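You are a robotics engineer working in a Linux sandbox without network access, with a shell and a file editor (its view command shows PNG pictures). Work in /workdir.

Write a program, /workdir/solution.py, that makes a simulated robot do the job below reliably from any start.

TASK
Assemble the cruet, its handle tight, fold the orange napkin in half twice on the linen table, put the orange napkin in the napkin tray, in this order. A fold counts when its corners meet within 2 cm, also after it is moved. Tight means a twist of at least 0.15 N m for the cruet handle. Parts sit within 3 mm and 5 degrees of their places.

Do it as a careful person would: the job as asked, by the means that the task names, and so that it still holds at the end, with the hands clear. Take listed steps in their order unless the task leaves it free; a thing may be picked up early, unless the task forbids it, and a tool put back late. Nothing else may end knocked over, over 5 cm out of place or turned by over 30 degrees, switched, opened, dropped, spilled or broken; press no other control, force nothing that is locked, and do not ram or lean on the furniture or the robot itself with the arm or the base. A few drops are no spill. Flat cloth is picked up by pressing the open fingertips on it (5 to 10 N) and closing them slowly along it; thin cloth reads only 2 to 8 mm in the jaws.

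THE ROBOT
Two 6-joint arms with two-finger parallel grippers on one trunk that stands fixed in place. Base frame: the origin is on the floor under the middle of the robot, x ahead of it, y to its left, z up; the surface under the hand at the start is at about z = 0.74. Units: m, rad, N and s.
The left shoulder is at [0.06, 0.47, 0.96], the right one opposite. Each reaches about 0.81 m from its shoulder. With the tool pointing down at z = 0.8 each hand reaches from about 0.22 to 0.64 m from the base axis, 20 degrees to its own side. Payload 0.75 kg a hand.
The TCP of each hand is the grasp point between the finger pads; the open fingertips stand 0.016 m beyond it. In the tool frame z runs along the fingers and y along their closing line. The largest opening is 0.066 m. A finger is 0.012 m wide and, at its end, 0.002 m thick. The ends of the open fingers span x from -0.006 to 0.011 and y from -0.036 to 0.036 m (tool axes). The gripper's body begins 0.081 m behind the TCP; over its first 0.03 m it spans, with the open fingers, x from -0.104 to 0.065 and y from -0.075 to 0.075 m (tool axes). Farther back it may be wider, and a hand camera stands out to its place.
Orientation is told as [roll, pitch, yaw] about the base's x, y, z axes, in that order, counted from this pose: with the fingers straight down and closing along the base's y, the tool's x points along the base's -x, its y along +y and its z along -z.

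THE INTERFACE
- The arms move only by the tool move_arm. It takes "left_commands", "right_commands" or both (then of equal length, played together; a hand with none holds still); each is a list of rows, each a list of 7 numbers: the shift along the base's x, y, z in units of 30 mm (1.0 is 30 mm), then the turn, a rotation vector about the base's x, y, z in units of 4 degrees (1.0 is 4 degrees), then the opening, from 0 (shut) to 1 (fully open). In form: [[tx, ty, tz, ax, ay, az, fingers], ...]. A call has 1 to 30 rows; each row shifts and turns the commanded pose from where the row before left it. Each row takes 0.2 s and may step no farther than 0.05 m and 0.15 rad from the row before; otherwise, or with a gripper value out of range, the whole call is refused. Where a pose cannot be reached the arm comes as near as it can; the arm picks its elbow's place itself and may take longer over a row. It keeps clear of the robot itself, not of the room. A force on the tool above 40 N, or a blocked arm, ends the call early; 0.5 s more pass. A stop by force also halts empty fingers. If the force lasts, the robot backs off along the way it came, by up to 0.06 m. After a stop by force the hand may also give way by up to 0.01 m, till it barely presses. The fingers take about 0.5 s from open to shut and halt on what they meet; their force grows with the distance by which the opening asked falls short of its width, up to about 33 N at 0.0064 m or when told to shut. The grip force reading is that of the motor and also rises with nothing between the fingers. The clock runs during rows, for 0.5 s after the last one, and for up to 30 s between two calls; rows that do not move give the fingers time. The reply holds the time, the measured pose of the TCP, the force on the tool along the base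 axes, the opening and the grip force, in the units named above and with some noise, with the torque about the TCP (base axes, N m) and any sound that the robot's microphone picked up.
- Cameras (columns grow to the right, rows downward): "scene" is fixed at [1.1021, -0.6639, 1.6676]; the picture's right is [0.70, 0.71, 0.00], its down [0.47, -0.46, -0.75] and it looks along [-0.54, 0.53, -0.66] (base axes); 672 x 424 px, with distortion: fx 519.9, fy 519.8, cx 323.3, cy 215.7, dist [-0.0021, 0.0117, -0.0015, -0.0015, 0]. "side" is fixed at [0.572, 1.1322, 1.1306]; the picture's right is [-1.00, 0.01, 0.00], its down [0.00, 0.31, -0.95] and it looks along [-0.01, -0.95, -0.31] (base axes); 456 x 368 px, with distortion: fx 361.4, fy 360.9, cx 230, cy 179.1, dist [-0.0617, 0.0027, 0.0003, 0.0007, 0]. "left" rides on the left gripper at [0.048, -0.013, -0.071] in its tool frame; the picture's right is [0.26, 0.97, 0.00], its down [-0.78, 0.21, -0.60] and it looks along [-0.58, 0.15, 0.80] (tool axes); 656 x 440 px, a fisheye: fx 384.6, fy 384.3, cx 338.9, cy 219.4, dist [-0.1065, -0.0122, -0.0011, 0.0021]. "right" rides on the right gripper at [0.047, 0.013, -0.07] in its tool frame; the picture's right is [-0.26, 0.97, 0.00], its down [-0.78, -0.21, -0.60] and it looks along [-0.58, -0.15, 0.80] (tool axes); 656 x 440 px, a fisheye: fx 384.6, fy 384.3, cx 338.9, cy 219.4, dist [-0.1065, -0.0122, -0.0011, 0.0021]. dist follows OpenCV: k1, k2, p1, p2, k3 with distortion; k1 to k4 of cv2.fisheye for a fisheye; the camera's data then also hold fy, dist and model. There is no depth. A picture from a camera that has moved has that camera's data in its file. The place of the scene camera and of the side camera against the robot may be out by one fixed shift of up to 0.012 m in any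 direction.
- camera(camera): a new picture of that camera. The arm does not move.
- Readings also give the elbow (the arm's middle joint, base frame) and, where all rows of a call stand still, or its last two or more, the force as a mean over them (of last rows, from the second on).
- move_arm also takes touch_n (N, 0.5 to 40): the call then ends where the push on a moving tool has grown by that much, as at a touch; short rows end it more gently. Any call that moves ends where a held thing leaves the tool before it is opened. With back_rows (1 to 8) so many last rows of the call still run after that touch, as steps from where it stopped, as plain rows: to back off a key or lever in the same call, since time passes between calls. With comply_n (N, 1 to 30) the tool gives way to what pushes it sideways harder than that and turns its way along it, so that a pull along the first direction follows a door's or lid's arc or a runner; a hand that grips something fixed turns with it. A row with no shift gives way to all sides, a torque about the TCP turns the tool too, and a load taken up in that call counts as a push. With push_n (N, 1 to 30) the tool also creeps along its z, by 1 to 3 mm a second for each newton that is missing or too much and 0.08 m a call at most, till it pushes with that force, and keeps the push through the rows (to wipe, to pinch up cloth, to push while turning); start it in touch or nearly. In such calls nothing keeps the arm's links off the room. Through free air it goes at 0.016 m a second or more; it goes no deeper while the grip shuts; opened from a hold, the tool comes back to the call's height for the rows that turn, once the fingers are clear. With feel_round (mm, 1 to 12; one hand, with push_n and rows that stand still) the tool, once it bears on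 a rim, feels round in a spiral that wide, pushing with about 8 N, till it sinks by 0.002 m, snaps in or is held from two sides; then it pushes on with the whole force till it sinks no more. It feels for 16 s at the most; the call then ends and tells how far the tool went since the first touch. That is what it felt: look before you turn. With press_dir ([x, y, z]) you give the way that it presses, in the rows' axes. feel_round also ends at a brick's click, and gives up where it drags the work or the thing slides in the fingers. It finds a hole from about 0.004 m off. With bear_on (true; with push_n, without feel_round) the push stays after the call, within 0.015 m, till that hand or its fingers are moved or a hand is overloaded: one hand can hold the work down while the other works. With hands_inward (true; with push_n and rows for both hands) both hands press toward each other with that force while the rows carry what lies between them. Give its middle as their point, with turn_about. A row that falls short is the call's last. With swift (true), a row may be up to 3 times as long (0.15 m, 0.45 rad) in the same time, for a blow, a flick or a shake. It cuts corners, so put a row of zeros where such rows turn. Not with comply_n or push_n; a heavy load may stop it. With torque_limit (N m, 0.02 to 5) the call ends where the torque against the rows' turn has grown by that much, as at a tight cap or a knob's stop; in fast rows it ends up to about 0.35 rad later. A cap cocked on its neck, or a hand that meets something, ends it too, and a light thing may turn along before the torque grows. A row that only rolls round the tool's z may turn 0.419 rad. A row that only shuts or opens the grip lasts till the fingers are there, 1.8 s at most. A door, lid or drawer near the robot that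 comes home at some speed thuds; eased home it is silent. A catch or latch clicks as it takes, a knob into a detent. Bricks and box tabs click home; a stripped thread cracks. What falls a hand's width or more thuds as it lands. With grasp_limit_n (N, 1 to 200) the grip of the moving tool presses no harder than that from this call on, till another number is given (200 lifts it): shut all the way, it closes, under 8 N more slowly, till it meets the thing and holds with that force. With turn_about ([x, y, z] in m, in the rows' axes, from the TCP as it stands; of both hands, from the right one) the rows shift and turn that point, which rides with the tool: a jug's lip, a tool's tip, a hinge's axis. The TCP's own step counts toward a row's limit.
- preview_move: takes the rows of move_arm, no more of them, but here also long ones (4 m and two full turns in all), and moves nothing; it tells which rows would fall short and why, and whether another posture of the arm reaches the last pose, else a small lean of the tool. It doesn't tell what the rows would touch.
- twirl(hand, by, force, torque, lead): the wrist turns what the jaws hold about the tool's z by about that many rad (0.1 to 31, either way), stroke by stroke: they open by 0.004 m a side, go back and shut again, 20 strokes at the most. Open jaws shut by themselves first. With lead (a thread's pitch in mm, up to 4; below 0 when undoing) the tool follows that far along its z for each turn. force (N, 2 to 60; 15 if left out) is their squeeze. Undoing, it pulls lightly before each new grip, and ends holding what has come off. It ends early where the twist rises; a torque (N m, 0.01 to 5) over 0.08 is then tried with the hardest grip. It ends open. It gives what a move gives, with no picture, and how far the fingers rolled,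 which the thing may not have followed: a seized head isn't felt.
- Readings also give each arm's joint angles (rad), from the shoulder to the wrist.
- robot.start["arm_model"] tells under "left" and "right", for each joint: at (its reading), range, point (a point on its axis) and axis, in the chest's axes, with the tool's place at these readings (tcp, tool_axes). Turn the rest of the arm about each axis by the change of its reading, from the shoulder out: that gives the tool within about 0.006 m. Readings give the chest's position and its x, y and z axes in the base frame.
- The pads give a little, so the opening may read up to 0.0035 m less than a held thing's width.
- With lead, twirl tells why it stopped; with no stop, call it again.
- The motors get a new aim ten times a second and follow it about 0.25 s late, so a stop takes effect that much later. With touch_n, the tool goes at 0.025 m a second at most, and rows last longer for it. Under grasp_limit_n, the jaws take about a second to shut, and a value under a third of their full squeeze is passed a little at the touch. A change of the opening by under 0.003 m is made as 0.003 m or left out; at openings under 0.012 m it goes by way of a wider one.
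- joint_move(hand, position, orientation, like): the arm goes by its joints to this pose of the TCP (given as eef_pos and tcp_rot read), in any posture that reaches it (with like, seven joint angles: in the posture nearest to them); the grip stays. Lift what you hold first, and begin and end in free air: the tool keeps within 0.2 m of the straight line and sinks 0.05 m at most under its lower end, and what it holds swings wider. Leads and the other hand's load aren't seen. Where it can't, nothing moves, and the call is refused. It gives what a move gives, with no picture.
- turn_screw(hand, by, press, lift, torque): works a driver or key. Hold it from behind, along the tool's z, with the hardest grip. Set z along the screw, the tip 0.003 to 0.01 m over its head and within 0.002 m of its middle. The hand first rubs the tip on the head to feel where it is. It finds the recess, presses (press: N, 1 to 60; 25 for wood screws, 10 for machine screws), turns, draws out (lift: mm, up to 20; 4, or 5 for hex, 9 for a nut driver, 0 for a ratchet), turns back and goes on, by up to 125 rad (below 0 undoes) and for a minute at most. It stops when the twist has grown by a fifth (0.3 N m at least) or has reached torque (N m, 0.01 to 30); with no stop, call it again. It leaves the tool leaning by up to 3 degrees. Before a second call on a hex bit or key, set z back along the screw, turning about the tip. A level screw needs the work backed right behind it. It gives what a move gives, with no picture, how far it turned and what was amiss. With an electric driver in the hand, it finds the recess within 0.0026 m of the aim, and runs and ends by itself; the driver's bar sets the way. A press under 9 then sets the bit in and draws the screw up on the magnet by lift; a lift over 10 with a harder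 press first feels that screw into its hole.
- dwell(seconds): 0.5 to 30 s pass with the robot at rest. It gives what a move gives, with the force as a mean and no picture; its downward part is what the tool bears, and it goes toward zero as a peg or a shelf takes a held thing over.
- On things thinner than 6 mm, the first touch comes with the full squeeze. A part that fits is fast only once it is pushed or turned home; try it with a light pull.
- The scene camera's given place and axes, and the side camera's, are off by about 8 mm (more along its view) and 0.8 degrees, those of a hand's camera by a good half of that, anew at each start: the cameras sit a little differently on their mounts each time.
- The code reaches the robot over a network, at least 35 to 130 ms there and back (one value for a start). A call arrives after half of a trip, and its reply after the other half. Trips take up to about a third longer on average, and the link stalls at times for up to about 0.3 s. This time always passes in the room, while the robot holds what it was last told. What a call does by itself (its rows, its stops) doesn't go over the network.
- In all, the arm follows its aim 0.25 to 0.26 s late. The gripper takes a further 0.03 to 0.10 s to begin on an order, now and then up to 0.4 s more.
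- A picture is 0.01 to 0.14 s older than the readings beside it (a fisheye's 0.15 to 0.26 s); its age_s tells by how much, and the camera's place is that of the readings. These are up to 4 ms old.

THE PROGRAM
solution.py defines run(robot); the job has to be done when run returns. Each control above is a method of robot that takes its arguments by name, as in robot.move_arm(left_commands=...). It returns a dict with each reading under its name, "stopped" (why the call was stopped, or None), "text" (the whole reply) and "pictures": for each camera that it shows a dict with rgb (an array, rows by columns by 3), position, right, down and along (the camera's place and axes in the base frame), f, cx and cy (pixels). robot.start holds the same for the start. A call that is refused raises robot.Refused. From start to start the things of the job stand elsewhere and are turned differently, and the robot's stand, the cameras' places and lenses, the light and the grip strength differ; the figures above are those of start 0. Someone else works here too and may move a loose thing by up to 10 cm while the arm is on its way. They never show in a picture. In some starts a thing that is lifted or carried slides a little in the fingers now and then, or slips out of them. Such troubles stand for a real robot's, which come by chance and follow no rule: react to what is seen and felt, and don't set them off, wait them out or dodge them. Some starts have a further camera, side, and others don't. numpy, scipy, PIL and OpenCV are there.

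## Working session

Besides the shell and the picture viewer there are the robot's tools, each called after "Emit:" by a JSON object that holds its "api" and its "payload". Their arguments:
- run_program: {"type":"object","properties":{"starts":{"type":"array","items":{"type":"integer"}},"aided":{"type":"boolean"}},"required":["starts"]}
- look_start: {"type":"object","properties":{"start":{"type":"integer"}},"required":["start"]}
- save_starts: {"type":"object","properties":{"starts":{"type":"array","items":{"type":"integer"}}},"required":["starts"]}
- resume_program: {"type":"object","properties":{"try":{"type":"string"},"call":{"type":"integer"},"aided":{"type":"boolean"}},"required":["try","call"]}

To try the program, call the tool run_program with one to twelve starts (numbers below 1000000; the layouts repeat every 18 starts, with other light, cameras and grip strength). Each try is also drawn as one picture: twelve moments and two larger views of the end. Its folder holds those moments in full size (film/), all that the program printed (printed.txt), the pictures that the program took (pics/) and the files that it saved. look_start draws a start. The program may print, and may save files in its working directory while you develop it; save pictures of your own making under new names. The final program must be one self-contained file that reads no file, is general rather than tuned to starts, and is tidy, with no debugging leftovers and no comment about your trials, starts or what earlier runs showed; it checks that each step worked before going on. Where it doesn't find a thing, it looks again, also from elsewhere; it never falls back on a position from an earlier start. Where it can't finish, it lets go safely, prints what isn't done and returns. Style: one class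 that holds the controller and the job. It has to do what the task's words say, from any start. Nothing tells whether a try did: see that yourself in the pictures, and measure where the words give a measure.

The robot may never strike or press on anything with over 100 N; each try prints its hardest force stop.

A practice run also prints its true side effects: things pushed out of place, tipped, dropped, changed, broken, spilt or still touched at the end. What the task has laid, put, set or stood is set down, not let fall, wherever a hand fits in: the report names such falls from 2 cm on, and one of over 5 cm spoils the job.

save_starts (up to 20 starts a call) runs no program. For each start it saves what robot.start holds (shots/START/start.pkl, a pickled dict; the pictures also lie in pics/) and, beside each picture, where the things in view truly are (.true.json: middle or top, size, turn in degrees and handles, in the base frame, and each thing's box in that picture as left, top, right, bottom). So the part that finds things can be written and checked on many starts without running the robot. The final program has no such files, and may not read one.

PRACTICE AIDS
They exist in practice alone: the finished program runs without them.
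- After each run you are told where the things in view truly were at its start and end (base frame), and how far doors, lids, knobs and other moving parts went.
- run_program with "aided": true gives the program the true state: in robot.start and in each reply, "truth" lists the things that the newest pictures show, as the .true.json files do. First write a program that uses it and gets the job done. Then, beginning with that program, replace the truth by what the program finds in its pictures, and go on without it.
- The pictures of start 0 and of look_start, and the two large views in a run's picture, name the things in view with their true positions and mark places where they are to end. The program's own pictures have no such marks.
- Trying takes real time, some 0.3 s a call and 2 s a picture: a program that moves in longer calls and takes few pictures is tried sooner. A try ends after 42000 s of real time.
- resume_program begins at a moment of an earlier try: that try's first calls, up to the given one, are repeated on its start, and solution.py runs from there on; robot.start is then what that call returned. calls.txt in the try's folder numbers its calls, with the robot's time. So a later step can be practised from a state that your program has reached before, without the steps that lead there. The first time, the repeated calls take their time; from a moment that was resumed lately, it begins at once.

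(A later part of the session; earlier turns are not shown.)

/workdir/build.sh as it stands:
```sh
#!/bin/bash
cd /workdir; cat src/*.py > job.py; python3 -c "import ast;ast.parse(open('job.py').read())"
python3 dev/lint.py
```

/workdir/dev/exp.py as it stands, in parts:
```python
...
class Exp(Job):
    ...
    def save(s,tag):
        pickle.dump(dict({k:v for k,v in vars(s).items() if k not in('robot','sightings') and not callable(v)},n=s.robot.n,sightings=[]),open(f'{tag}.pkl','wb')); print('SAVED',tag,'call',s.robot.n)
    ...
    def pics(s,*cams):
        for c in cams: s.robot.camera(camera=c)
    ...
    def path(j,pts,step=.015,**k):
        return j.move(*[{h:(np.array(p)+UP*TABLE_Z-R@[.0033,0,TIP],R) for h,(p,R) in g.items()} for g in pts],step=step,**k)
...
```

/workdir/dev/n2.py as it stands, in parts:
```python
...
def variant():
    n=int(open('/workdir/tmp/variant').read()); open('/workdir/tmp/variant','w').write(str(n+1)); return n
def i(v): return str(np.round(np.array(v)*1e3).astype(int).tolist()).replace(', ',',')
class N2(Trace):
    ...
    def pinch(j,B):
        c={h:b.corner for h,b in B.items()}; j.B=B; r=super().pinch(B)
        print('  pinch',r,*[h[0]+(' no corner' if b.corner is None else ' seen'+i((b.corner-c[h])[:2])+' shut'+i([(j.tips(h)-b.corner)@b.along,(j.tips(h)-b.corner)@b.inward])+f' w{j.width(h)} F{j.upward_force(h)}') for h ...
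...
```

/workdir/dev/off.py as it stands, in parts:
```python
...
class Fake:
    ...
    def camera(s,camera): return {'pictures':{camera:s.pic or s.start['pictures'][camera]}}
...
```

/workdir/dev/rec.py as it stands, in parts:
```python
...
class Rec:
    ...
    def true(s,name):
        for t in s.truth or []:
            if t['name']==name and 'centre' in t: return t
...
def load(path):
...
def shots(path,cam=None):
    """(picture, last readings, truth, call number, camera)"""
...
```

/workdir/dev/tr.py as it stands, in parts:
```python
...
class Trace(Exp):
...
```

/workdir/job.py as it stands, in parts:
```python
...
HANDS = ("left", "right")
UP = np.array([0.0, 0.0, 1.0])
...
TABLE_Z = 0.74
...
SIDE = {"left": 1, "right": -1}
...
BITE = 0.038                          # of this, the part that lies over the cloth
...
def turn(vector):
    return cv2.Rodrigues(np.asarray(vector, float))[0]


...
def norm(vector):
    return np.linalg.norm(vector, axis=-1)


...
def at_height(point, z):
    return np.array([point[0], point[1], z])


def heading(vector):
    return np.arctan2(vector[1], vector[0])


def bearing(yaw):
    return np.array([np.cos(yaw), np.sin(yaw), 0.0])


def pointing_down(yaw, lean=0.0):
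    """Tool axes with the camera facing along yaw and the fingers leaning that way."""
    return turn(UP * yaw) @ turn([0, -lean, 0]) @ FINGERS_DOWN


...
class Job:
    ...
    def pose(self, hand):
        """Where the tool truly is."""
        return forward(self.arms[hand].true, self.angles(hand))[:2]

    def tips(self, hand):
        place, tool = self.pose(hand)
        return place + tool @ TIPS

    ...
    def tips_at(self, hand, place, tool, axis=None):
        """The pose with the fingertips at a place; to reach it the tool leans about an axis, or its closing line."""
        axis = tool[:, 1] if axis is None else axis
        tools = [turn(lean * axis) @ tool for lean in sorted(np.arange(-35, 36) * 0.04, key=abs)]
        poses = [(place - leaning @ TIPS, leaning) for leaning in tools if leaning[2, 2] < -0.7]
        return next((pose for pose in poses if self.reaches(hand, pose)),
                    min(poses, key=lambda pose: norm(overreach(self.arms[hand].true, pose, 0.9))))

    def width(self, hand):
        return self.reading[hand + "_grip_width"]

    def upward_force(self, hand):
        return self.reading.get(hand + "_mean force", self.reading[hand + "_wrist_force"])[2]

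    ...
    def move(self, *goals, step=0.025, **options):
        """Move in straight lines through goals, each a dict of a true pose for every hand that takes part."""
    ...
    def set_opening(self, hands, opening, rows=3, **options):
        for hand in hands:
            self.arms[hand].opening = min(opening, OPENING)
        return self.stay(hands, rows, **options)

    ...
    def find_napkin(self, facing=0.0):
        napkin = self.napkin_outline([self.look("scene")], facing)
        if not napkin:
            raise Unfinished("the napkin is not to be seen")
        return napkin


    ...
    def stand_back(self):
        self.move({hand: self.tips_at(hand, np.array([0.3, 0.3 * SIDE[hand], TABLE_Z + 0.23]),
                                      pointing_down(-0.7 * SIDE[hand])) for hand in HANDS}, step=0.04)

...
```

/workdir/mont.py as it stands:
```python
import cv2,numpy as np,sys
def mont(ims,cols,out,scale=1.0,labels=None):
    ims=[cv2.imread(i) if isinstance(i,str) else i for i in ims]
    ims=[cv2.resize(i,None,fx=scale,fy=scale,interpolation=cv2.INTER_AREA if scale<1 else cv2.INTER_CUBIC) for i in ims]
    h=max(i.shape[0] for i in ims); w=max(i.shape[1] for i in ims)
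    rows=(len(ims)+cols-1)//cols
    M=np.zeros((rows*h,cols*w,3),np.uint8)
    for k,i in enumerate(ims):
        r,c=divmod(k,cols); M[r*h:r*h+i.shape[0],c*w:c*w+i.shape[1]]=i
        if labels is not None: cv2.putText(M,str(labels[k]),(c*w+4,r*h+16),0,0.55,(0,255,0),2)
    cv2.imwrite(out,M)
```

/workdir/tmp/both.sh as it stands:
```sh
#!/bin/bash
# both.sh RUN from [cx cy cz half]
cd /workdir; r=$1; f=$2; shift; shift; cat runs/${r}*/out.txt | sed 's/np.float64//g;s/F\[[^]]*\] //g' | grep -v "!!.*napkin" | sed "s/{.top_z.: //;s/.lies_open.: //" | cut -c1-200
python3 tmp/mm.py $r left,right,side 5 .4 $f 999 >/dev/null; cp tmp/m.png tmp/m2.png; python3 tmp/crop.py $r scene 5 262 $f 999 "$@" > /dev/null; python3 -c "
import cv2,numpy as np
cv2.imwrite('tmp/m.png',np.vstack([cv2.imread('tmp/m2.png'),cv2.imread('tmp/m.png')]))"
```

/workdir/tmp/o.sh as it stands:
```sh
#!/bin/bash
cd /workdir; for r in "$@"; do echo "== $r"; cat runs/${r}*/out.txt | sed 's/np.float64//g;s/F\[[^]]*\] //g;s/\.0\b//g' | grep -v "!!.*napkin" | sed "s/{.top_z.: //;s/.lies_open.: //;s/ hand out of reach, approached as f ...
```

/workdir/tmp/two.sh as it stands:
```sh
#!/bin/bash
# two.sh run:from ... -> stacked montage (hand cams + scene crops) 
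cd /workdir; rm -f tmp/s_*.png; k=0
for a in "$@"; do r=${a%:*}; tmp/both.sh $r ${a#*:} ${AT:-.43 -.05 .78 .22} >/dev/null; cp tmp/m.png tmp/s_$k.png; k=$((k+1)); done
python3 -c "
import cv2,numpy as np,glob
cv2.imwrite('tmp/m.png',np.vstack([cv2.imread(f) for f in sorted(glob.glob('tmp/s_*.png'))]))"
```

View /workdir/start0/pics/000_scene.png

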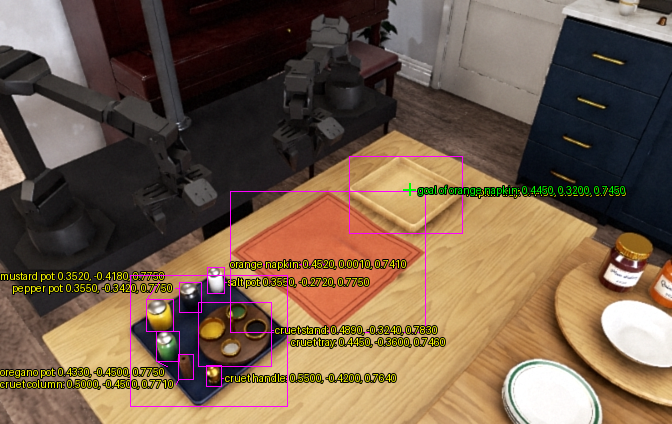

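```bash
cd /workdir
cat > dev/n3.py <<'EOF'
"""generic S-lay experiments (aim from truth)"""
from n2 import *
class N3(N2):
    def press(j,h,pose): return Trace.press(j,h,pose)
    def T(j):
        j.robot.camera(camera='scene'); t=j.robot.true('orange napkin'); return np.array(t['own_corners'])-UP*.74,t['top_z']-.74
    def rel(j,l,pairs):
        C,top=j.T(); M=turn(UP*j.g.yaw)
        print(f'[{j.robot.n}]',l,*[f'{a}-{b}'+i((C[a]-C[b])@M) for a,b in pairs],'top',i(top)); return C
    def take(j,B,yaw):
        assert j.pinch(B); f=bearing(yaw); mid=(j.tips('left')+j.tips('right'))/2; M=turn(UP*yaw)
        e=(B['left'].corner+B['right'].corner)/2
        j.g=Record(yaw=yaw,edge=e,tools={h:M.T@j.pose(h)[1] for h in HANDS},spots={h:(j.tips(h)-e)@M*[1,1,0] for h in HANDS},width=norm(B['left'].corner-B['right'].corner))
    def hold(j,s,z,wide=0,roll=0,pitch=0):
        g=j.g; M=turn(UP*g.yaw)
        return {h:j.tips_at(h,at_height(g.edge+M@(g.spots[h]+[s,SIDE[h]*wide,0]),TABLE_Z+z),M@turn([-SIDE[h]*roll,-pitch,0])@g.tools[h],M[:,1]) for h in HANDS}
    def hang(j,edge,yaw,s,z):
        up=[j.hold(0,.04),j.hold(.01,.15),j.hold(.03,z)]; j.g.edge,j.g.yaw=np.array([*edge,0]),yaw
        j.move(up[0],step=.012); j.move(*up[1:],j.hold(s,z),step=.02,rest=4)
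    def where(j,l,ks):
        C,_=j.T(); print(f'[{j.robot.n}]',l,*[f'{k}'+i((C[k]-j.g.edge*[1,1,0])@turn(UP*j.g.yaw)) for k in ks],'w',i([j.width(h)*10 for h in HANDS])); return C*[1,1,0]
    def first(j):
        j.stand_back(); n=j.find_napkin(); f=bearing(n.yaw); v=np.cross(UP,f)
        j.take({h:Record(corner=n.corners[k],inward=-SIDE[h]*v,along=f,inset=.015,depth=BITE,tool=pointing_down(n.yaw)) for k,h in enumerate(HANDS)},n.yaw)
        j.hang((.385,-.08),np.radians(47),-.055,.365); j.where('hang',(3,2))
        j.move(*[j.hold(s,z) for s,z in((-.04,.33),(.01,.275),(.13,.175))],step=.012); C=j.where('laid',(3,2))
        j.g.edge,j.g.yaw=(C[2]+C[3])/2,heading(C[3]-C[2])-np.pi/2
        j.move(j.hold(.1,.14),j.hold(.05,.1),step=.015); j.save('over')
    def drop(j,z,pairs,s=.004,**k):
        j.move(j.hold(s,z,**k),step=.012); j.pics(*HANDS); j.rel(f'down {z} {k}',pairs)
        j.set_opening(HANDS,.06); j.move(j.hold(s,.08),step=.02); j.pics(*HANDS); j.rel('free',pairs)
EOF
cat > solution.py <<'EOF'
import sys; sys.path[:0]=['/workdir/dev']
from n3 import *
def run(robot):
    j=N3(robot,'009_start0/survey'); j.first(); j.drop(.02,((0,3),(1,2))); j.save('fold1')
EOF
./build.sh; python3 -c "import solution"; cat tmp/crop.py tmp/mm.py
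```

```text
import sys,glob,cv2,os; sys.path[:0]=['/workdir','/workdir/dev']
from off import *
# usage: crop.py rundir cams cols size from to [cx cy cz half]
a=sys.argv; d=glob.glob('/workdir/runs/'+a[1]+'*')[0]; cams=a[2].split(','); lo,hi=int(a[5]),int(a[6]); W=int(a[4])
c=np.array([float(x) for x in a[7:10]]) if len(a)>7 else np.array([.43,0,.79]); half=float(a[10]) if len(a)>10 else .26
S=[s for s in shots(d) if s['cam'] in cams and lo<=s['n']<=hi]; ims=[]
for s in S:
    p=s['pic']; A=np.array([p['right'],p['down'],p['along']]); q=A@(c-p['position']); u=q[:2]/q[2]*p['f']+[p['cx'],p['cy']]; k=W/2/(half/q[2]*p['f'])
    ims.append(cv2.warpAffine(p['rgb'][...,::-1].copy(),np.array([[k,0,W/2-k*u[0]],[0,k,W*.33-k*u[1]]]),(W,int(W*.66)),flags=cv2.INTER_CUBIC))
mont(ims,int(a[3]),'/workdir/tmp/m.png',1,[f"{s['n']} {s['cam']}" for s in S]); print(len(S))
import sys,glob,cv2,os; sys.path[:0]=['/workdir','/workdir/dev']
from mont import mont; from rec import *
# usage: mm.py rundir cams cols scale [from to]
d=glob.glob('/workdir/runs/'+sys.argv[1]+'*')[0]; cams=sys.argv[2].split(','); lo,hi=(int(sys.argv[5]),int(sys.argv[6])) if len(sys.argv)>5 else (1,9999)
S=[s for s in shots(d) if s['cam'] in cams and lo<=s['n']<=hi]
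ims=[cv2.resize(s['pic']['rgb'][...,::-1].copy(),(656,440)) for s in S]
mont(ims,int(sys.argv[3]),'/workdir/tmp/m.png',float(sys.argv[4]),[f"{s['n']} {s['cam']}" for s in S]); print(len(S))
```

Emit:
{"api": "resume_program", "payload": {"try": "009_start0", "call": 25, "aided": true}}

```text
start 0: the program ran to its end; ended at 67 s after 29 calls; force stops 0; side effects: none; picture: runs/049_start0/film.png
truly, at the start (base frame, m): salt pot middle [0.355, -0.272, 0.775], turned -90.0 degrees; pepper pot middle [0.355, -0.342, 0.775], turned -90.0 degrees; oregano pot middle [0.433, -0.45, 0.775], turned -90.0 degrees; mustard pot middle [0.352, -0.418, 0.775], turned -90.0 degrees; cruet column middle [0.5, -0.45, 0.771], turned -90.0 degrees; cruet handle middle [0.55, -0.42, 0.764], turned -90.0 degrees; orange napkin middle [0.452, 0.001, 0.741], its own corners [[0.273, 0.178, 0.741], [0.278, -0.178, 0.741], [0.629, -0.172, 0.741], [0.625, 0.174, 0.741]], 98% lying open; linen table top [0.545, -0.02, 0.74], turned -90.0 degrees; napkin tray top [0.445, 0.32, 0.745], turned -90.0 degrees; cruet tray middle [0.445, -0.36, 0.746], turned -90.0 degrees; cruet stand middle [0.489, -0.324, 0.783], turned -90.0 degrees; napkin tray middle [0.445, 0.32, 0.755], turned -90.0 degrees
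truly, at the end (base frame, m): salt pot middle [0.355, -0.272, 0.775], turned -90.0 degrees; pepper pot middle [0.355, -0.342, 0.775], turned -90.0 degrees; oregano pot middle [0.433, -0.45, 0.775], turned -90.0 degrees; mustard pot middle [0.352, -0.418, 0.775], turned -90.0 degrees; cruet column middle [0.5, -0.45, 0.771], turned -90.0 degrees; cruet handle middle [0.55, -0.42, 0.764], turned -90.0 degrees; orange napkin middle [0.464, -0.003, 0.743], its own corners [[0.307, 0.073, 0.752], [0.518, -0.169, 0.742], [0.511, -0.195, 0.741], [0.278, 0.072, 0.741]], 51% lying open; linen table top [0.545, -0.02, 0.74], turned -90.0 degrees; napkin tray top [0.445, 0.32, 0.745], turned -90.0 degrees; cruet stand middle [0.489, -0.324, 0.783], turned -90.0 degrees; cruet tray middle [0.445, -0.36, 0.746], turned -90.0 degrees; napkin tray middle [0.445, 0.32, 0.755], turned -90.0 degrees
```

```bash
cd /workdir && tmp/o.sh 049; tmp/two.sh 049_start0:25
```

```text
== 049
  pinch True l seen[-2,1] shut[19,39] w0.0018 F9.68 r seen[-3,-4] shut[20,37] w0.0019 F10.75
[42] hang 3[11,169,60] 2[-15,-179,54] w [18,19]
[44] laid 3[59,173,1] 2[8,-170,1] w [18,19]
SAVED over call 45
[49] down 0.02 {} 0-3[24,-29,29] 1-2[25,33,20] top 35
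[54] free 0-3[23,-17,11] 1-2[22,16,1] top 32
SAVED fold1 call 54
```

View /workdir/tmp/m.png

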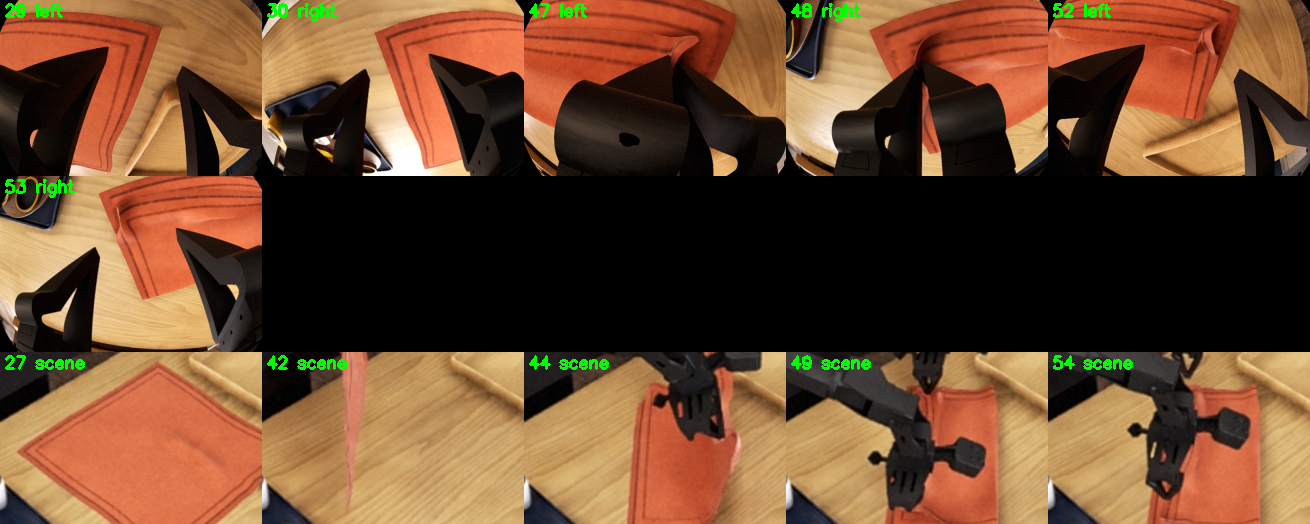

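```bash
cd /workdir && python3 tmp/mm.py 049 left,right 2 .9 47 53; cat runs/037*/out.txt | cut -c1-200 | head -20
```

```text
4
   napkin  [[273, 178, 1], [278, -178, 1], [629, -172, 1], [625, 174, 1]] {'top_z': 0.752, 'lies_open': 0.98}
   napkin  [[273, 178, 1], [278, -178, 1], [629, -172, 1], [625, 174, 1]] {'top_z': 0.752, 'lies_open': 0.98}
  at left (-0.0 -0.6 -2.5)
  at right (-2.5 2.3 0.6)
  at right (3.8 -3.9 0.7)
  at right (-1.2 0.8 0.6)
  shut (2.6 3.7 -0.2) w0.0075 (1.6 -1.7 1.3) w0.0016
  !! [42] orange napkin (452.0 1.0 741.0) -> (396.0 4.0 790.0) None tilt None
  !! [43] orange napkin (396.0 4.0 790.0) -> (363.0 -67.0 973.0) None tilt None
   napkin hang [[267, 27, 354], [428, -203, 372], [439, -210, 53], [262, 91, 90]] {'top_z': 1.127, 'lies_open': 0.18}
  !! [45] orange napkin (363.0 -67.0 973.0) -> (465.0 -6.0 799.0) None tilt None
   napkin laid [[397, 116, 167], [565, -103, 177], [456, -217, 1], [267, 52, 1]] {'top_z': 0.931, 'lies_open': 0.49}
  !! [47] orange napkin (465.0 -6.0 799.0) -> (430.0 -32.0 743.0) None tilt None
   napkin down [[281, 38, 16], [451, -187, 22], [457, -217, 1], [265, 59, 1]] {'top_z': 0.777, 'lies_open': 0.48}
   napkin fold [[265, 45, 1], [458, -212, 2], [457, -217, 1], [265, 60, 1]] {'top_z': 0.76, 'lies_open': 0.49}
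  GAPS fold 03:(0.0 -15.0) 12:(1.0 5.0) 01:(-193.0 257.0) 32:(-192.0 277.0)
SAVED fold1 call 55
```

View /workdir/tmp/m.png

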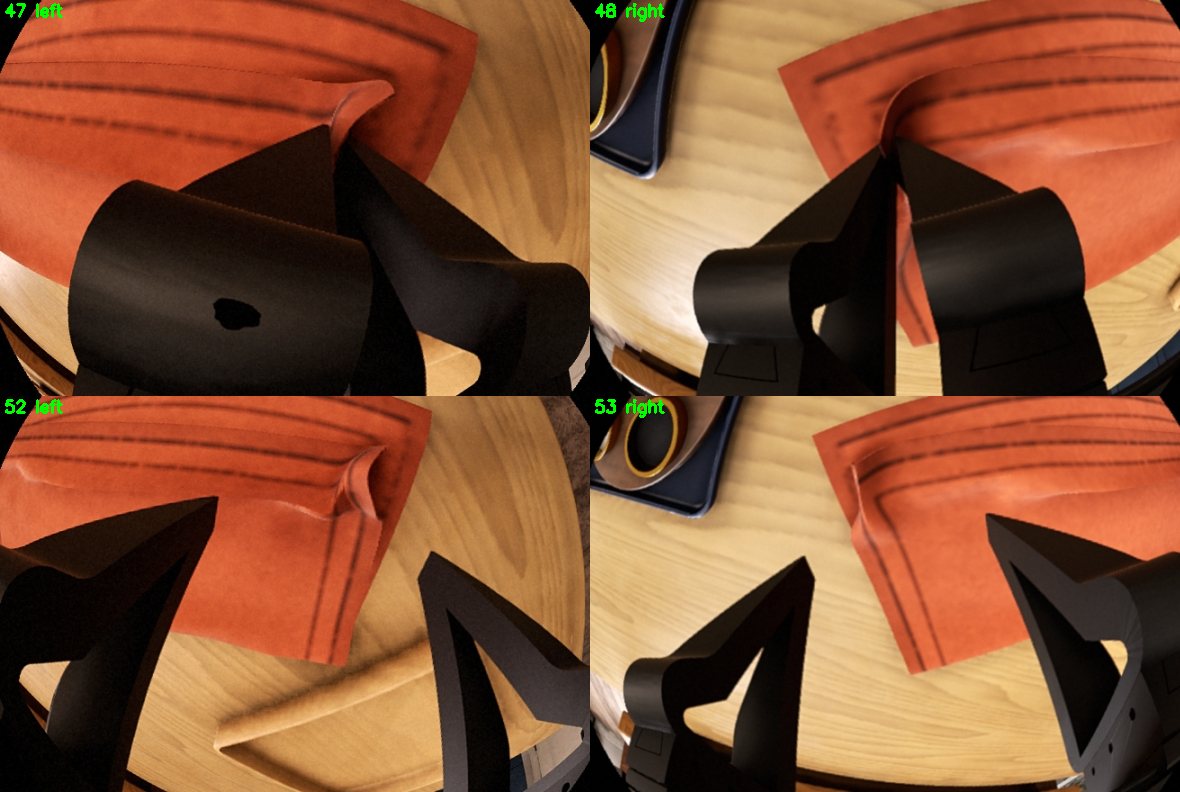

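```bash
cd /workdir && cat > solution.py <<'EOF'
import sys; sys.path[:0]=['/workdir/dev']
from n3 import *
def run(robot):
    j=N3(robot,'049_start0/over'); z,k=[(.045,{}),(.07,{}),(.045,dict(roll=.6)),(.03,dict(roll=-.6))][variant()]
    j.drop(z,((0,3),(1,2)),s=-.008,**k)
EOF
echo 0 > tmp/variant
```

```text
(no output)
```

Emit:
{"api": "resume_program", "payload": {"try": "049_start0", "call": 45, "aided": true}}

```text
start 0: the program ran to its end; ended at 66 s after 9 calls; force stops 0; side effects: none; picture: runs/050_start0/film.png
truly, at the start (base frame, m): salt pot middle [0.355, -0.272, 0.775], turned -90.0 degrees; pepper pot middle [0.355, -0.342, 0.775], turned -90.0 degrees; oregano pot middle [0.433, -0.45, 0.775], turned -90.0 degrees; mustard pot middle [0.352, -0.418, 0.775], turned -90.0 degrees; cruet column middle [0.5, -0.45, 0.771], turned -90.0 degrees; cruet handle middle [0.55, -0.42, 0.764], turned -90.0 degrees; orange napkin middle [0.452, 0.001, 0.741], its own corners [[0.273, 0.178, 0.741], [0.278, -0.178, 0.741], [0.629, -0.172, 0.741], [0.625, 0.174, 0.741]], 98% lying open; linen table top [0.545, -0.02, 0.74], turned -90.0 degrees; napkin tray top [0.445, 0.32, 0.745], turned -90.0 degrees; cruet tray middle [0.445, -0.36, 0.746], turned -90.0 degrees; cruet stand middle [0.489, -0.324, 0.783], turned -90.0 degrees; napkin tray middle [0.445, 0.32, 0.755], turned -90.0 degrees
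truly, at the end (base frame, m): salt pot middle [0.355, -0.272, 0.775], turned -90.0 degrees; pepper pot middle [0.355, -0.342, 0.775], turned -90.0 degrees; oregano pot middle [0.433, -0.45, 0.775], turned -90.0 degrees; mustard pot middle [0.352, -0.418, 0.775], turned -90.0 degrees; cruet column middle [0.5, -0.45, 0.771], turned -90.0 degrees; cruet handle middle [0.55, -0.42, 0.764], turned -90.0 degrees; orange napkin middle [0.458, -0.007, 0.742], its own corners [[0.294, 0.064, 0.752], [0.51, -0.183, 0.742], [0.511, -0.195, 0.741], [0.278, 0.071, 0.741]], 50% lying open; linen table top [0.545, -0.02, 0.74], turned -90.0 degrees; napkin tray top [0.445, 0.32, 0.745], turned -90.0 degrees; cruet stand middle [0.489, -0.324, 0.783], turned -90.0 degrees; cruet tray middle [0.445, -0.36, 0.746], turned -90.0 degrees; napkin tray middle [0.445, 0.32, 0.755], turned -90.0 degrees
```

Emit:
{"api": "resume_program", "payload": {"try": "049_start0", "call": 45, "aided": true}}

```text
start 0: the program ran to its end; ended at 66 s after 9 calls; force stops 0; side effects: none; picture: runs/051_start0/film.png
truly, at the start (base frame, m): salt pot middle [0.355, -0.272, 0.775], turned -90.0 degrees; pepper pot middle [0.355, -0.342, 0.775], turned -90.0 degrees; oregano pot middle [0.433, -0.45, 0.775], turned -90.0 degrees; mustard pot middle [0.352, -0.418, 0.775], turned -90.0 degrees; cruet column middle [0.5, -0.45, 0.771], turned -90.0 degrees; cruet handle middle [0.55, -0.42, 0.764], turned -90.0 degrees; orange napkin middle [0.452, 0.001, 0.741], its own corners [[0.273, 0.178, 0.741], [0.278, -0.178, 0.741], [0.629, -0.172, 0.741], [0.625, 0.174, 0.741]], 98% lying open; linen table top [0.545, -0.02, 0.74], turned -90.0 degrees; napkin tray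 top [0.445, 0.32, 0.745], turned -90.0 degrees; cruet tray middle [0.445, -0.36, 0.746], turned -90.0 degrees; cruet stand middle [0.489, -0.324, 0.783], turned -90.0 degrees; napkin tray middle [0.445, 0.32, 0.755], turned -90.0 degrees
truly, at the end (base frame, m): salt pot middle [0.355, -0.272, 0.775], turned -90.0 degrees; pepper pot middle [0.355, -0.342, 0.775], turned -90.0 degrees; oregano pot middle [0.433, -0.45, 0.775], turned -90.0 degrees; mustard pot middle [0.352, -0.418, 0.775], turned -90.0 degrees; cruet column middle [0.5, -0.45, 0.771], turned -90.0 degrees; cruet handle middle [0.55, -0.42, 0.764], turned -90.0 degrees; orange napkin middle [0.452, -0.011, 0.743], its own corners [[0.286, 0.053, 0.751], [0.489, -0.185, 0.741], [0.511, -0.195, 0.741], [0.278, 0.071, 0.741]], 48% lying open; linen table top [0.545, -0.02, 0.74], turned -90.0 degrees; napkin tray top [0.445, 0.32, 0.745], turned -90.0 degrees; cruet stand middle [0.489, -0.324, 0.783], turned -90.0 degrees; cruet tray middle [0.445, -0.36, 0.746], turned -90.0 degrees; napkin tray middle [0.445, 0.32, 0.755], turned -90.0 degrees
```

Emit:
{"api": "resume_program", "payload": {"try": "049_start0", "call": 45, "aided": true}}

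```text
start 0: the program ran to its end; ended at 67 s after 9 calls; force stops 0; side effects: none; picture: runs/052_start0/film.png
truly, at the start (base frame, m): salt pot middle [0.355, -0.272, 0.775], turned -90.0 degrees; pepper pot middle [0.355, -0.342, 0.775], turned -90.0 degrees; oregano pot middle [0.433, -0.45, 0.775], turned -90.0 degrees; mustard pot middle [0.352, -0.418, 0.775], turned -90.0 degrees; cruet column middle [0.5, -0.45, 0.771], turned -90.0 degrees; cruet handle middle [0.55, -0.42, 0.764], turned -90.0 degrees; orange napkin middle [0.452, 0.001, 0.741], its own corners [[0.273, 0.178, 0.741], [0.278, -0.178, 0.741], [0.629, -0.172, 0.741], [0.625, 0.174, 0.741]], 98% lying open; linen table top [0.545, -0.02, 0.74], turned -90.0 degrees; napkin tray top [0.445, 0.32, 0.745], turned -90.0 degrees; cruet tray middle [0.445, -0.36, 0.746], turned -90.0 degrees; cruet stand middle [0.489, -0.324, 0.783], turned -90.0 degrees; napkin tray middle [0.445, 0.32, 0.755], turned -90.0 degrees
truly, at the end (base frame, m): salt pot middle [0.355, -0.272, 0.775], turned -90.0 degrees; pepper pot middle [0.355, -0.342, 0.775], turned -90.0 degrees; oregano pot middle [0.433, -0.45, 0.775], turned -90.0 degrees; mustard pot middle [0.352, -0.418, 0.775], turned -90.0 degrees; cruet column middle [0.5, -0.45, 0.771], turned -90.0 degrees; cruet handle middle [0.55, -0.42, 0.764], turned -90.0 degrees; orange napkin middle [0.458, -0.006, 0.742], its own corners [[0.298, 0.073, 0.748], [0.505, -0.18, 0.742], [0.511, -0.195, 0.741], [0.278, 0.072, 0.741]], 50% lying open; linen table top [0.545, -0.02, 0.74], turned -90.0 degrees; napkin tray top [0.445, 0.32, 0.745], turned -90.0 degrees; cruet stand middle [0.489, -0.324, 0.783], turned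 -90.0 degrees; cruet tray middle [0.445, -0.36, 0.746], turned -90.0 degrees; napkin tray middle [0.445, 0.32, 0.755], turned -90.0 degrees
```

Emit:
{"api": "resume_program", "payload": {"try": "049_start0", "call": 45, "aided": true}}

```text
start 0: the program ran to its end; ended at 67 s after 9 calls; force stops 1, the hardest at 40 N; side effects: none; picture: runs/053_start0/film.png
truly, at the start (base frame, m): salt pot middle [0.355, -0.272, 0.775], turned -90.0 degrees; pepper pot middle [0.355, -0.342, 0.775], turned -90.0 degrees; oregano pot middle [0.433, -0.45, 0.775], turned -90.0 degrees; mustard pot middle [0.352, -0.418, 0.775], turned -90.0 degrees; cruet column middle [0.5, -0.45, 0.771], turned -90.0 degrees; cruet handle middle [0.55, -0.42, 0.764], turned -90.0 degrees; orange napkin middle [0.452, 0.001, 0.741], its own corners [[0.273, 0.178, 0.741], [0.278, -0.178, 0.741], [0.629, -0.172, 0.741], [0.625, 0.174, 0.741]], 98% lying open; linen table top [0.545, -0.02, 0.74], turned -90.0 degrees; napkin tray top [0.445, 0.32, 0.745], turned -90.0 degrees; cruet tray middle [0.445, -0.36, 0.746], turned -90.0 degrees; cruet stand middle [0.489, -0.324, 0.783], turned -90.0 degrees; napkin tray middle [0.445, 0.32, 0.755], turned -90.0 degrees
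truly, at the end (base frame, m): salt pot middle [0.355, -0.272, 0.775], turned -90.0 degrees; pepper pot middle [0.355, -0.342, 0.775], turned -90.0 degrees; oregano pot middle [0.433, -0.45, 0.775], turned -90.0 degrees; mustard pot middle [0.352, -0.418, 0.775], turned -90.0 degrees; cruet column middle [0.5, -0.45, 0.771], turned -90.0 degrees; cruet handle middle [0.55, -0.42, 0.764], turned -90.0 degrees; orange napkin middle [0.459, -0.006, 0.742], its own corners [[0.292, 0.066, 0.754], [0.513, -0.183, 0.742], [0.511, -0.195, 0.741], [0.278, 0.071, 0.741]], 50% lying open; linen table top [0.545, -0.02, 0.74], turned -90.0 degrees; napkin tray top [0.445, 0.32, 0.745], turned -90.0 degrees; cruet stand middle [0.489, -0.324, 0.783], turned -90.0 degrees; cruet tray middle [0.445, -0.36, 0.746], turned -90.0 degrees; napkin tray middle [0.445, 0.32, 0.755], turned -90.0 degrees
```

```bash
cd /workdir && tmp/o.sh 050 051 052 053; cat > tmp/many.py <<'EOF'
import sys,glob,cv2,os; sys.path[:0]=['/workdir','/workdir/dev']
from mont import mont; from rec import *
# usage: many.py cams cols scale last run...   (the last N pictures of these cameras in each run)
cams=sys.argv[1].split(','); ims=[]; L=[]
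for r in sys.argv[5:]:
    for d in sorted(glob.glob('/workdir/runs/'+r+'*')):
        for s in [s for s in shots(d) if s['cam'] in cams][-int(sys.argv[4]):]:
            ims.append(cv2.resize(s['pic']['rgb'][...,::-1].copy(),(656,440))); L.append(f"{d.split('/')[-1]} {s['n']} {s['cam']}")
mont(ims,int(sys.argv[2]),'/workdir/tmp/m.png',float(sys.argv[3]),L)
EOF
python3 tmp/many.py left,right 4 .5 2 050 051 052 053
```

```text
== 050
[49] down 0.045 {} 0-3[11,-30,54] 1-2[12,35,43] top 60
[54] free 0-3[8,-15,11] 1-2[7,10,1] top 31
== 051
[49] down 0.07 {} 0-3[11,-29,79] 1-2[12,35,68] top 85
[54] free 0-3[-5,-19,10] 1-2[-11,22,0] top 31
== 052
[49] down 0.045 {'roll': 0.6} 0-3[11,-32,56] 1-2[8,34,38] top 63
[54] free 0-3[16,-12,7] 1-2[5,15,1] top 30
== 053
[49] down 0.03 {'roll': -0.6} 0-3[14,-40,59] 1-2[9,31,25] top 60
  ** [50] stopped in row 2 (left hand): the force on the tool passed its limit at 40 N (the readings are from after the  stops so far: 1, the hardest at 40 N
  ** [51]  stops so far: 1, the hardest at 40 N
[54] free 0-3[8,-13,13] 1-2[9,8,1] top 29
```

View /workdir/tmp/m.png

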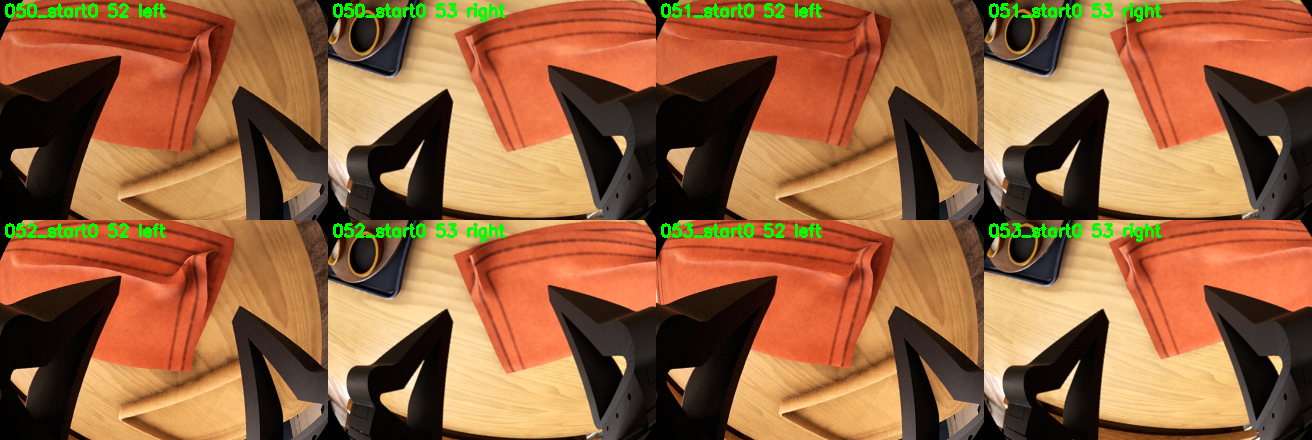

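```bash
cd /workdir
cat >> dev/n3.py <<'EOF'
    def spot(j,a,b,z):
        """tips a from the near edge and b from the side edges"""
        g=j.g; M=turn(UP*g.yaw)
        return {h:j.tips_at(h,at_height(g.edge+M@[a,SIDE[h]*(g.width/2-b),0],TABLE_Z+z),pointing_down(g.yaw)) for h in HANDS}
EOF
cat > solution.py <<'EOF'
import sys; sys.path[:0]=['/workdir/dev']
from n3 import *
def run(robot):
    j=N3(robot,'049_start0/over'); k=variant(); P=((0,3),(1,2))
    j.drop(.045,P,s=-.012); C,_=j.T(); j.g.edge,j.g.yaw=(C[2]+C[3])/2,heading(C[3]-C[2])-np.pi/2
    for h in HANDS: j.arms[h].opening=.0
    if k==0:
        for a in(.066,.044,.025,.01):
            j.move(j.spot(a,.026,.04)); j.move(j.spot(a,.026,0),step=.008); F=[j.upward_force(h) for h in HANDS]; j.move(j.spot(a,.026,.04)); j.rel(f'tap {a} {F}',P)
    else:
        j.move(j.spot(.12,.024,.04)); j.move(j.spot(.12,.024,.005),step=.008); j.move(j.spot(-.01,.024,.005),step=.008); print(*[i(j.tips(h)) for h in HANDS]); j.rel('iron',P)
    for h in HANDS: j.arms[h].opening=.06
    j.move(j.spot(.01,.03,.08)); j.pics(*HANDS)
EOF
echo 0 > tmp/variant
```

```text
(no output)
```

Emit:
{"api": "resume_program", "payload": {"try": "049_start0", "call": 45, "aided": true}}

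```text
start 0: the program ran to its end; ended at 86 s after 29 calls; force stops 0; side effects: none; picture: runs/054_start0/film.png
truly, at the start (base frame, m): salt pot middle [0.355, -0.272, 0.775], turned -90.0 degrees; pepper pot middle [0.355, -0.342, 0.775], turned -90.0 degrees; oregano pot middle [0.433, -0.45, 0.775], turned -90.0 degrees; mustard pot middle [0.352, -0.418, 0.775], turned -90.0 degrees; cruet column middle [0.5, -0.45, 0.771], turned -90.0 degrees; cruet handle middle [0.55, -0.42, 0.764], turned -90.0 degrees; orange napkin middle [0.452, 0.001, 0.741], its own corners [[0.273, 0.178, 0.741], [0.278, -0.178, 0.741], [0.629, -0.172, 0.741], [0.625, 0.174, 0.741]], 98% lying open; linen table top [0.545, -0.02, 0.74], turned -90.0 degrees; napkin tray top [0.445, 0.32, 0.745], turned -90.0 degrees; cruet tray middle [0.445, -0.36, 0.746], turned -90.0 degrees; cruet stand middle [0.489, -0.324, 0.783], turned -90.0 degrees; napkin tray middle [0.445, 0.32, 0.755], turned -90.0 degrees
truly, at the end (base frame, m): salt pot middle [0.355, -0.272, 0.775], turned -90.0 degrees; pepper pot middle [0.355, -0.342, 0.775], turned -90.0 degrees; oregano pot middle [0.433, -0.45, 0.775], turned -90.0 degrees; mustard pot middle [0.352, -0.418, 0.775], turned -90.0 degrees; cruet column middle [0.5, -0.45, 0.771], turned -90.0 degrees; cruet handle middle [0.55, -0.42, 0.764], turned -90.0 degrees; orange napkin middle [0.458, -0.007, 0.742], its own corners [[0.292, 0.055, 0.744], [0.515, -0.191, 0.742], [0.515, -0.193, 0.741], [0.277, 0.072, 0.741]], 50% lying open; linen table top [0.545, -0.02, 0.74], turned -90.0 degrees; napkin tray top [0.445, 0.32, 0.745], turned -90.0 degrees; cruet stand middle [0.489, -0.324, 0.783], turned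 -90.0 degrees; cruet tray middle [0.445, -0.36, 0.746], turned -90.0 degrees; napkin tray middle [0.445, 0.32, 0.755], turned -90.0 degrees
```

Emit:
{"api": "resume_program", "payload": {"try": "049_start0", "call": 45, "aided": true}}

```text
start 0: the program ran to its end; ended at 76 s after 17 calls; force stops 0; side effects: none; picture: runs/055_start0/film.png
truly, at the start (base frame, m): salt pot middle [0.355, -0.272, 0.775], turned -90.0 degrees; pepper pot middle [0.355, -0.342, 0.775], turned -90.0 degrees; oregano pot middle [0.433, -0.45, 0.775], turned -90.0 degrees; mustard pot middle [0.352, -0.418, 0.775], turned -90.0 degrees; cruet column middle [0.5, -0.45, 0.771], turned -90.0 degrees; cruet handle middle [0.55, -0.42, 0.764], turned -90.0 degrees; orange napkin middle [0.452, 0.001, 0.741], its own corners [[0.273, 0.178, 0.741], [0.278, -0.178, 0.741], [0.629, -0.172, 0.741], [0.625, 0.174, 0.741]], 98% lying open; linen table top [0.545, -0.02, 0.74], turned -90.0 degrees; napkin tray top [0.445, 0.32, 0.745], turned -90.0 degrees; cruet tray middle [0.445, -0.36, 0.746], turned -90.0 degrees; cruet stand middle [0.489, -0.324, 0.783], turned -90.0 degrees; napkin tray middle [0.445, 0.32, 0.755], turned -90.0 degrees
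truly, at the end (base frame, m): salt pot middle [0.355, -0.272, 0.775], turned -90.0 degrees; pepper pot middle [0.355, -0.342, 0.775], turned -90.0 degrees; oregano pot middle [0.433, -0.45, 0.775], turned -90.0 degrees; mustard pot middle [0.352, -0.418, 0.775], turned -90.0 degrees; cruet column middle [0.5, -0.45, 0.771], turned -90.0 degrees; cruet handle middle [0.55, -0.42, 0.764], turned -90.0 degrees; orange napkin middle [0.455, -0.01, 0.742], its own corners [[0.292, 0.054, 0.741], [0.501, -0.195, 0.742], [0.504, -0.198, 0.741], [0.278, 0.071, 0.741]], 49% lying open; linen table top [0.545, -0.02, 0.74], turned -90.0 degrees; napkin tray top [0.445, 0.32, 0.745], turned -90.0 degrees; cruet stand middle [0.489, -0.324, 0.783], turned -90.0 degrees; cruet tray middle [0.445, -0.36, 0.746], turned -90.0 degrees; napkin tray middle [0.445, 0.32, 0.755], turned -90.0 degrees
```

```bash
cd /workdir && tmp/o.sh 054 055; python3 tmp/many.py left,right 4 .5 4 054 055
```

```text
== 054
[49] down 0.045 {} 0-3[7,-30,54] 1-2[8,34,43] top 60
[54] free 0-3[6,-15,12] 1-2[5,10,1] top 31
[59] tap 0.066 [3.4, 5.7] 0-3[5,-15,12] 1-2[5,10,1] top 31
[63] tap 0.044 [3.3, 5.1] 0-3[1,-22,7] 1-2[5,13,1] top 23
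[67] tap 0.025 [4.4, 4.8] 0-3[0,-23,4] 1-2[3,2,1] top 19
[71] tap 0.01 [4.5, 5.2] 0-3[0,-23,3] 1-2[1,2,1] top 18
== 055
[49] down 0.045 {} 0-3[7,-30,54] 1-2[8,34,43] top 60
[54] free 0-3[6,-15,12] 1-2[5,10,1] top 31
[286,46,745] [486,-182,747]
[59] iron 0-3[-1,-22,0] 1-2[-1,3,0] top 25
```

View /workdir/tmp/m.png

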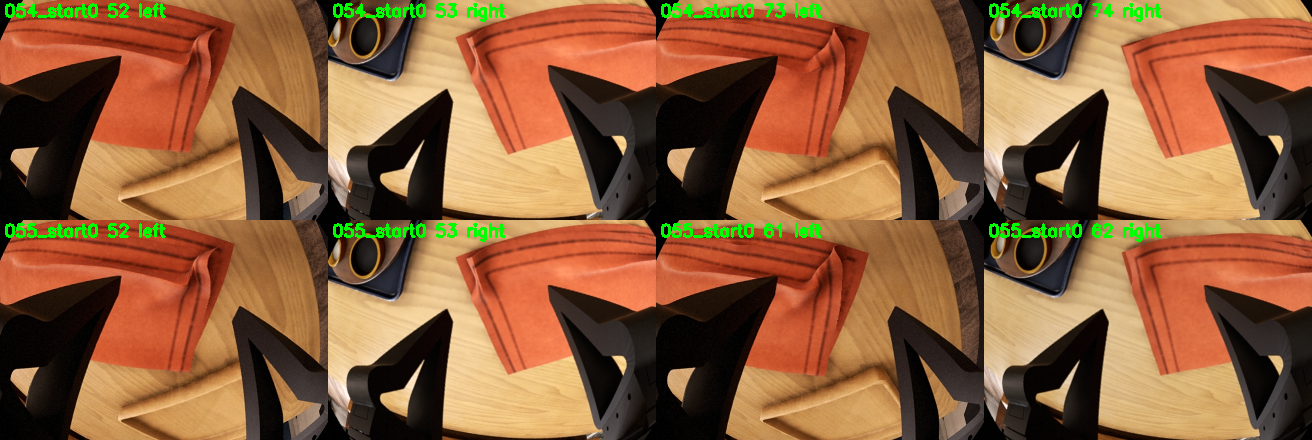

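```bash
cd /workdir
grep -h "pressed\|pinch" runs/04[2-8]*/out.txt | cut -c1-150; python3 - <<'EOF'
import json,glob
for s in range(18):
    f=glob.glob(f'/workdir/shots/{s}/pics/*scene.true.json')
    d=json.load(open(f[0])); L=d if isinstance(d,list) else next(v for v in d.values() if isinstance(v,list))
    t=[t for t in L if t['name']=='orange napkin'][0]; print(s,[int(x*1000) for x in t['own_corners'][0]],t['top_z'],end=' | ')
EOF
sed -i 's/def first(j):/def first(j,inset=.015,depth=BITE):/; s/along=f,inset=.015,depth=BITE/along=f,inset=inset,depth=depth/' dev/n3.py
cat >> dev/n3.py <<'EOF'
    def iron(j,P):
        C,_=j.T(); j.g.edge,j.g.yaw=(C[2]+C[3])/2,heading(C[3]-C[2])-np.pi/2
        for h in HANDS: j.arms[h].opening=.0
        j.move(j.spot(.1,.024,.04)); j.move(j.spot(.1,.024,.005),j.spot(0,.024,.005),step=.008); j.rel('iron',P)
        for h in HANDS: j.arms[h].opening=.06
        j.move(j.spot(.01,.03,.08)); j.pics(*HANDS)
    def reaim(j,z):
        j.move(j.hold(.015,z+.015),step=.012); C=j.where('hover',(3,2)); j.g.edge,j.g.yaw=(C[2]+C[3])/2,heading(C[3]-C[2])-np.pi/2
EOF
cat > solution.py <<'EOF'
import sys; sys.path[:0]=['/workdir/dev']
from n3 import *
def run(robot):
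    j=N3(robot,'009_start0/survey'); P=((0,3),(1,2)); j.first(*[(.007,.038),(.007,.032),(.004,.042)][variant()]); j.reaim(.04); j.drop(.04,P,s=-.003); j.iron(P); j.save('fold1')
EOF
echo 0 > tmp/variant
```

```text
  pressed r[23,34,3] stall [1,5,10] 10.0
  pressed l[19,38,0] stall [0,0,4] 10.6
  pinch True r seen[-1,4] shut[21,23] w0.0022 F-0.21 l seen[-1,1] shut[21,43] w0.0019 F9.18
  pressed r[12,41,2] stall [0,2,9] 10.9
  pressed l[13,32,2] stall [3,-4,5] 11.7
  pinch True r seen[-2,5] shut[1,42] w0.0019 F9.15 l seen[1,-3] shut[15,32] w0.0019 F0.02
  pressed l[-1,37,-1] stall [0,0,5] 10.7
  pinch True l seen[0,0] shut[-2,44] w0.0026 F7.72
  pressed l[29,40,1] stall [0,-1,4] 6.6
  pinch True l seen[10,-9] shut[23,31] w0.0029 F6.27
0 [273, 178, 741] 0.752 | 1 [259, 160, 741] 0.752 | 2 [285, 139, 741] 0.752 | 3 [253, 156, 741] 0.752 | 4 [210, 126, 741] 0.751 | 5 [296, 140, 741] 0.751 | 6 [324, 155, 741] 0.752 | 7 [323, 189, 741] 0.751 | 8 [296, 134, 741] 0.752 | 9 [314, 132, 741] 0.752 | 10 [222, 154, 741] 0.752 | 11 [311, 183, 741] 0.752 | 12 [323, 186, 741] 0.752 | 13 [197, 131, 741] 0.751 | 14 [241, 151, 741] 0.752 | 15 [242, 166, 741] 0.752 | 16 [286, 169, 741] 0.752 | 17 [283, 142, 741] 0.752 | 
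```

Emit:
{"api": "resume_program", "payload": {"try": "009_start0", "call": 25, "aided": true}}

```text
start 0: the program ran to its end; ended at 74 s after 37 calls; force stops 0; side effects: none; picture: runs/056_start0/film.png
truly, at the start (base frame, m): salt pot middle [0.355, -0.272, 0.775], turned -90.0 degrees; pepper pot middle [0.355, -0.342, 0.775], turned -90.0 degrees; oregano pot middle [0.433, -0.45, 0.775], turned -90.0 degrees; mustard pot middle [0.352, -0.418, 0.775], turned -90.0 degrees; cruet column middle [0.5, -0.45, 0.771], turned -90.0 degrees; cruet handle middle [0.55, -0.42, 0.764], turned -90.0 degrees; orange napkin middle [0.452, 0.001, 0.741], its own corners [[0.273, 0.178, 0.741], [0.278, -0.178, 0.741], [0.629, -0.172, 0.741], [0.625, 0.174, 0.741]], 98% lying open; linen table top [0.545, -0.02, 0.74], turned -90.0 degrees; napkin tray top [0.445, 0.32, 0.745], turned -90.0 degrees; cruet tray middle [0.445, -0.36, 0.746], turned -90.0 degrees; cruet stand middle [0.489, -0.324, 0.783], turned -90.0 degrees; napkin tray middle [0.445, 0.32, 0.755], turned -90.0 degrees
truly, at the end (base frame, m): salt pot middle [0.355, -0.272, 0.775], turned -90.0 degrees; pepper pot middle [0.355, -0.342, 0.775], turned -90.0 degrees; oregano pot middle [0.433, -0.45, 0.775], turned -90.0 degrees; mustard pot middle [0.352, -0.418, 0.775], turned -90.0 degrees; cruet column middle [0.5, -0.45, 0.771], turned -90.0 degrees; cruet handle middle [0.55, -0.42, 0.764], turned -90.0 degrees; orange napkin middle [0.43, -0.029, 0.742], its own corners [[0.259, 0.026, 0.742], [0.496, -0.208, 0.741], [0.5, -0.21, 0.741], [0.245, 0.032, 0.741]], 50% lying open; linen table top [0.545, -0.02, 0.74], turned -90.0 degrees; napkin tray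 top [0.445, 0.32, 0.745], turned -90.0 degrees; cruet stand middle [0.489, -0.324, 0.783], turned -90.0 degrees; cruet tray middle [0.445, -0.36, 0.746], turned -90.0 degrees; napkin tray middle [0.445, 0.32, 0.755], turned -90.0 degrees
```

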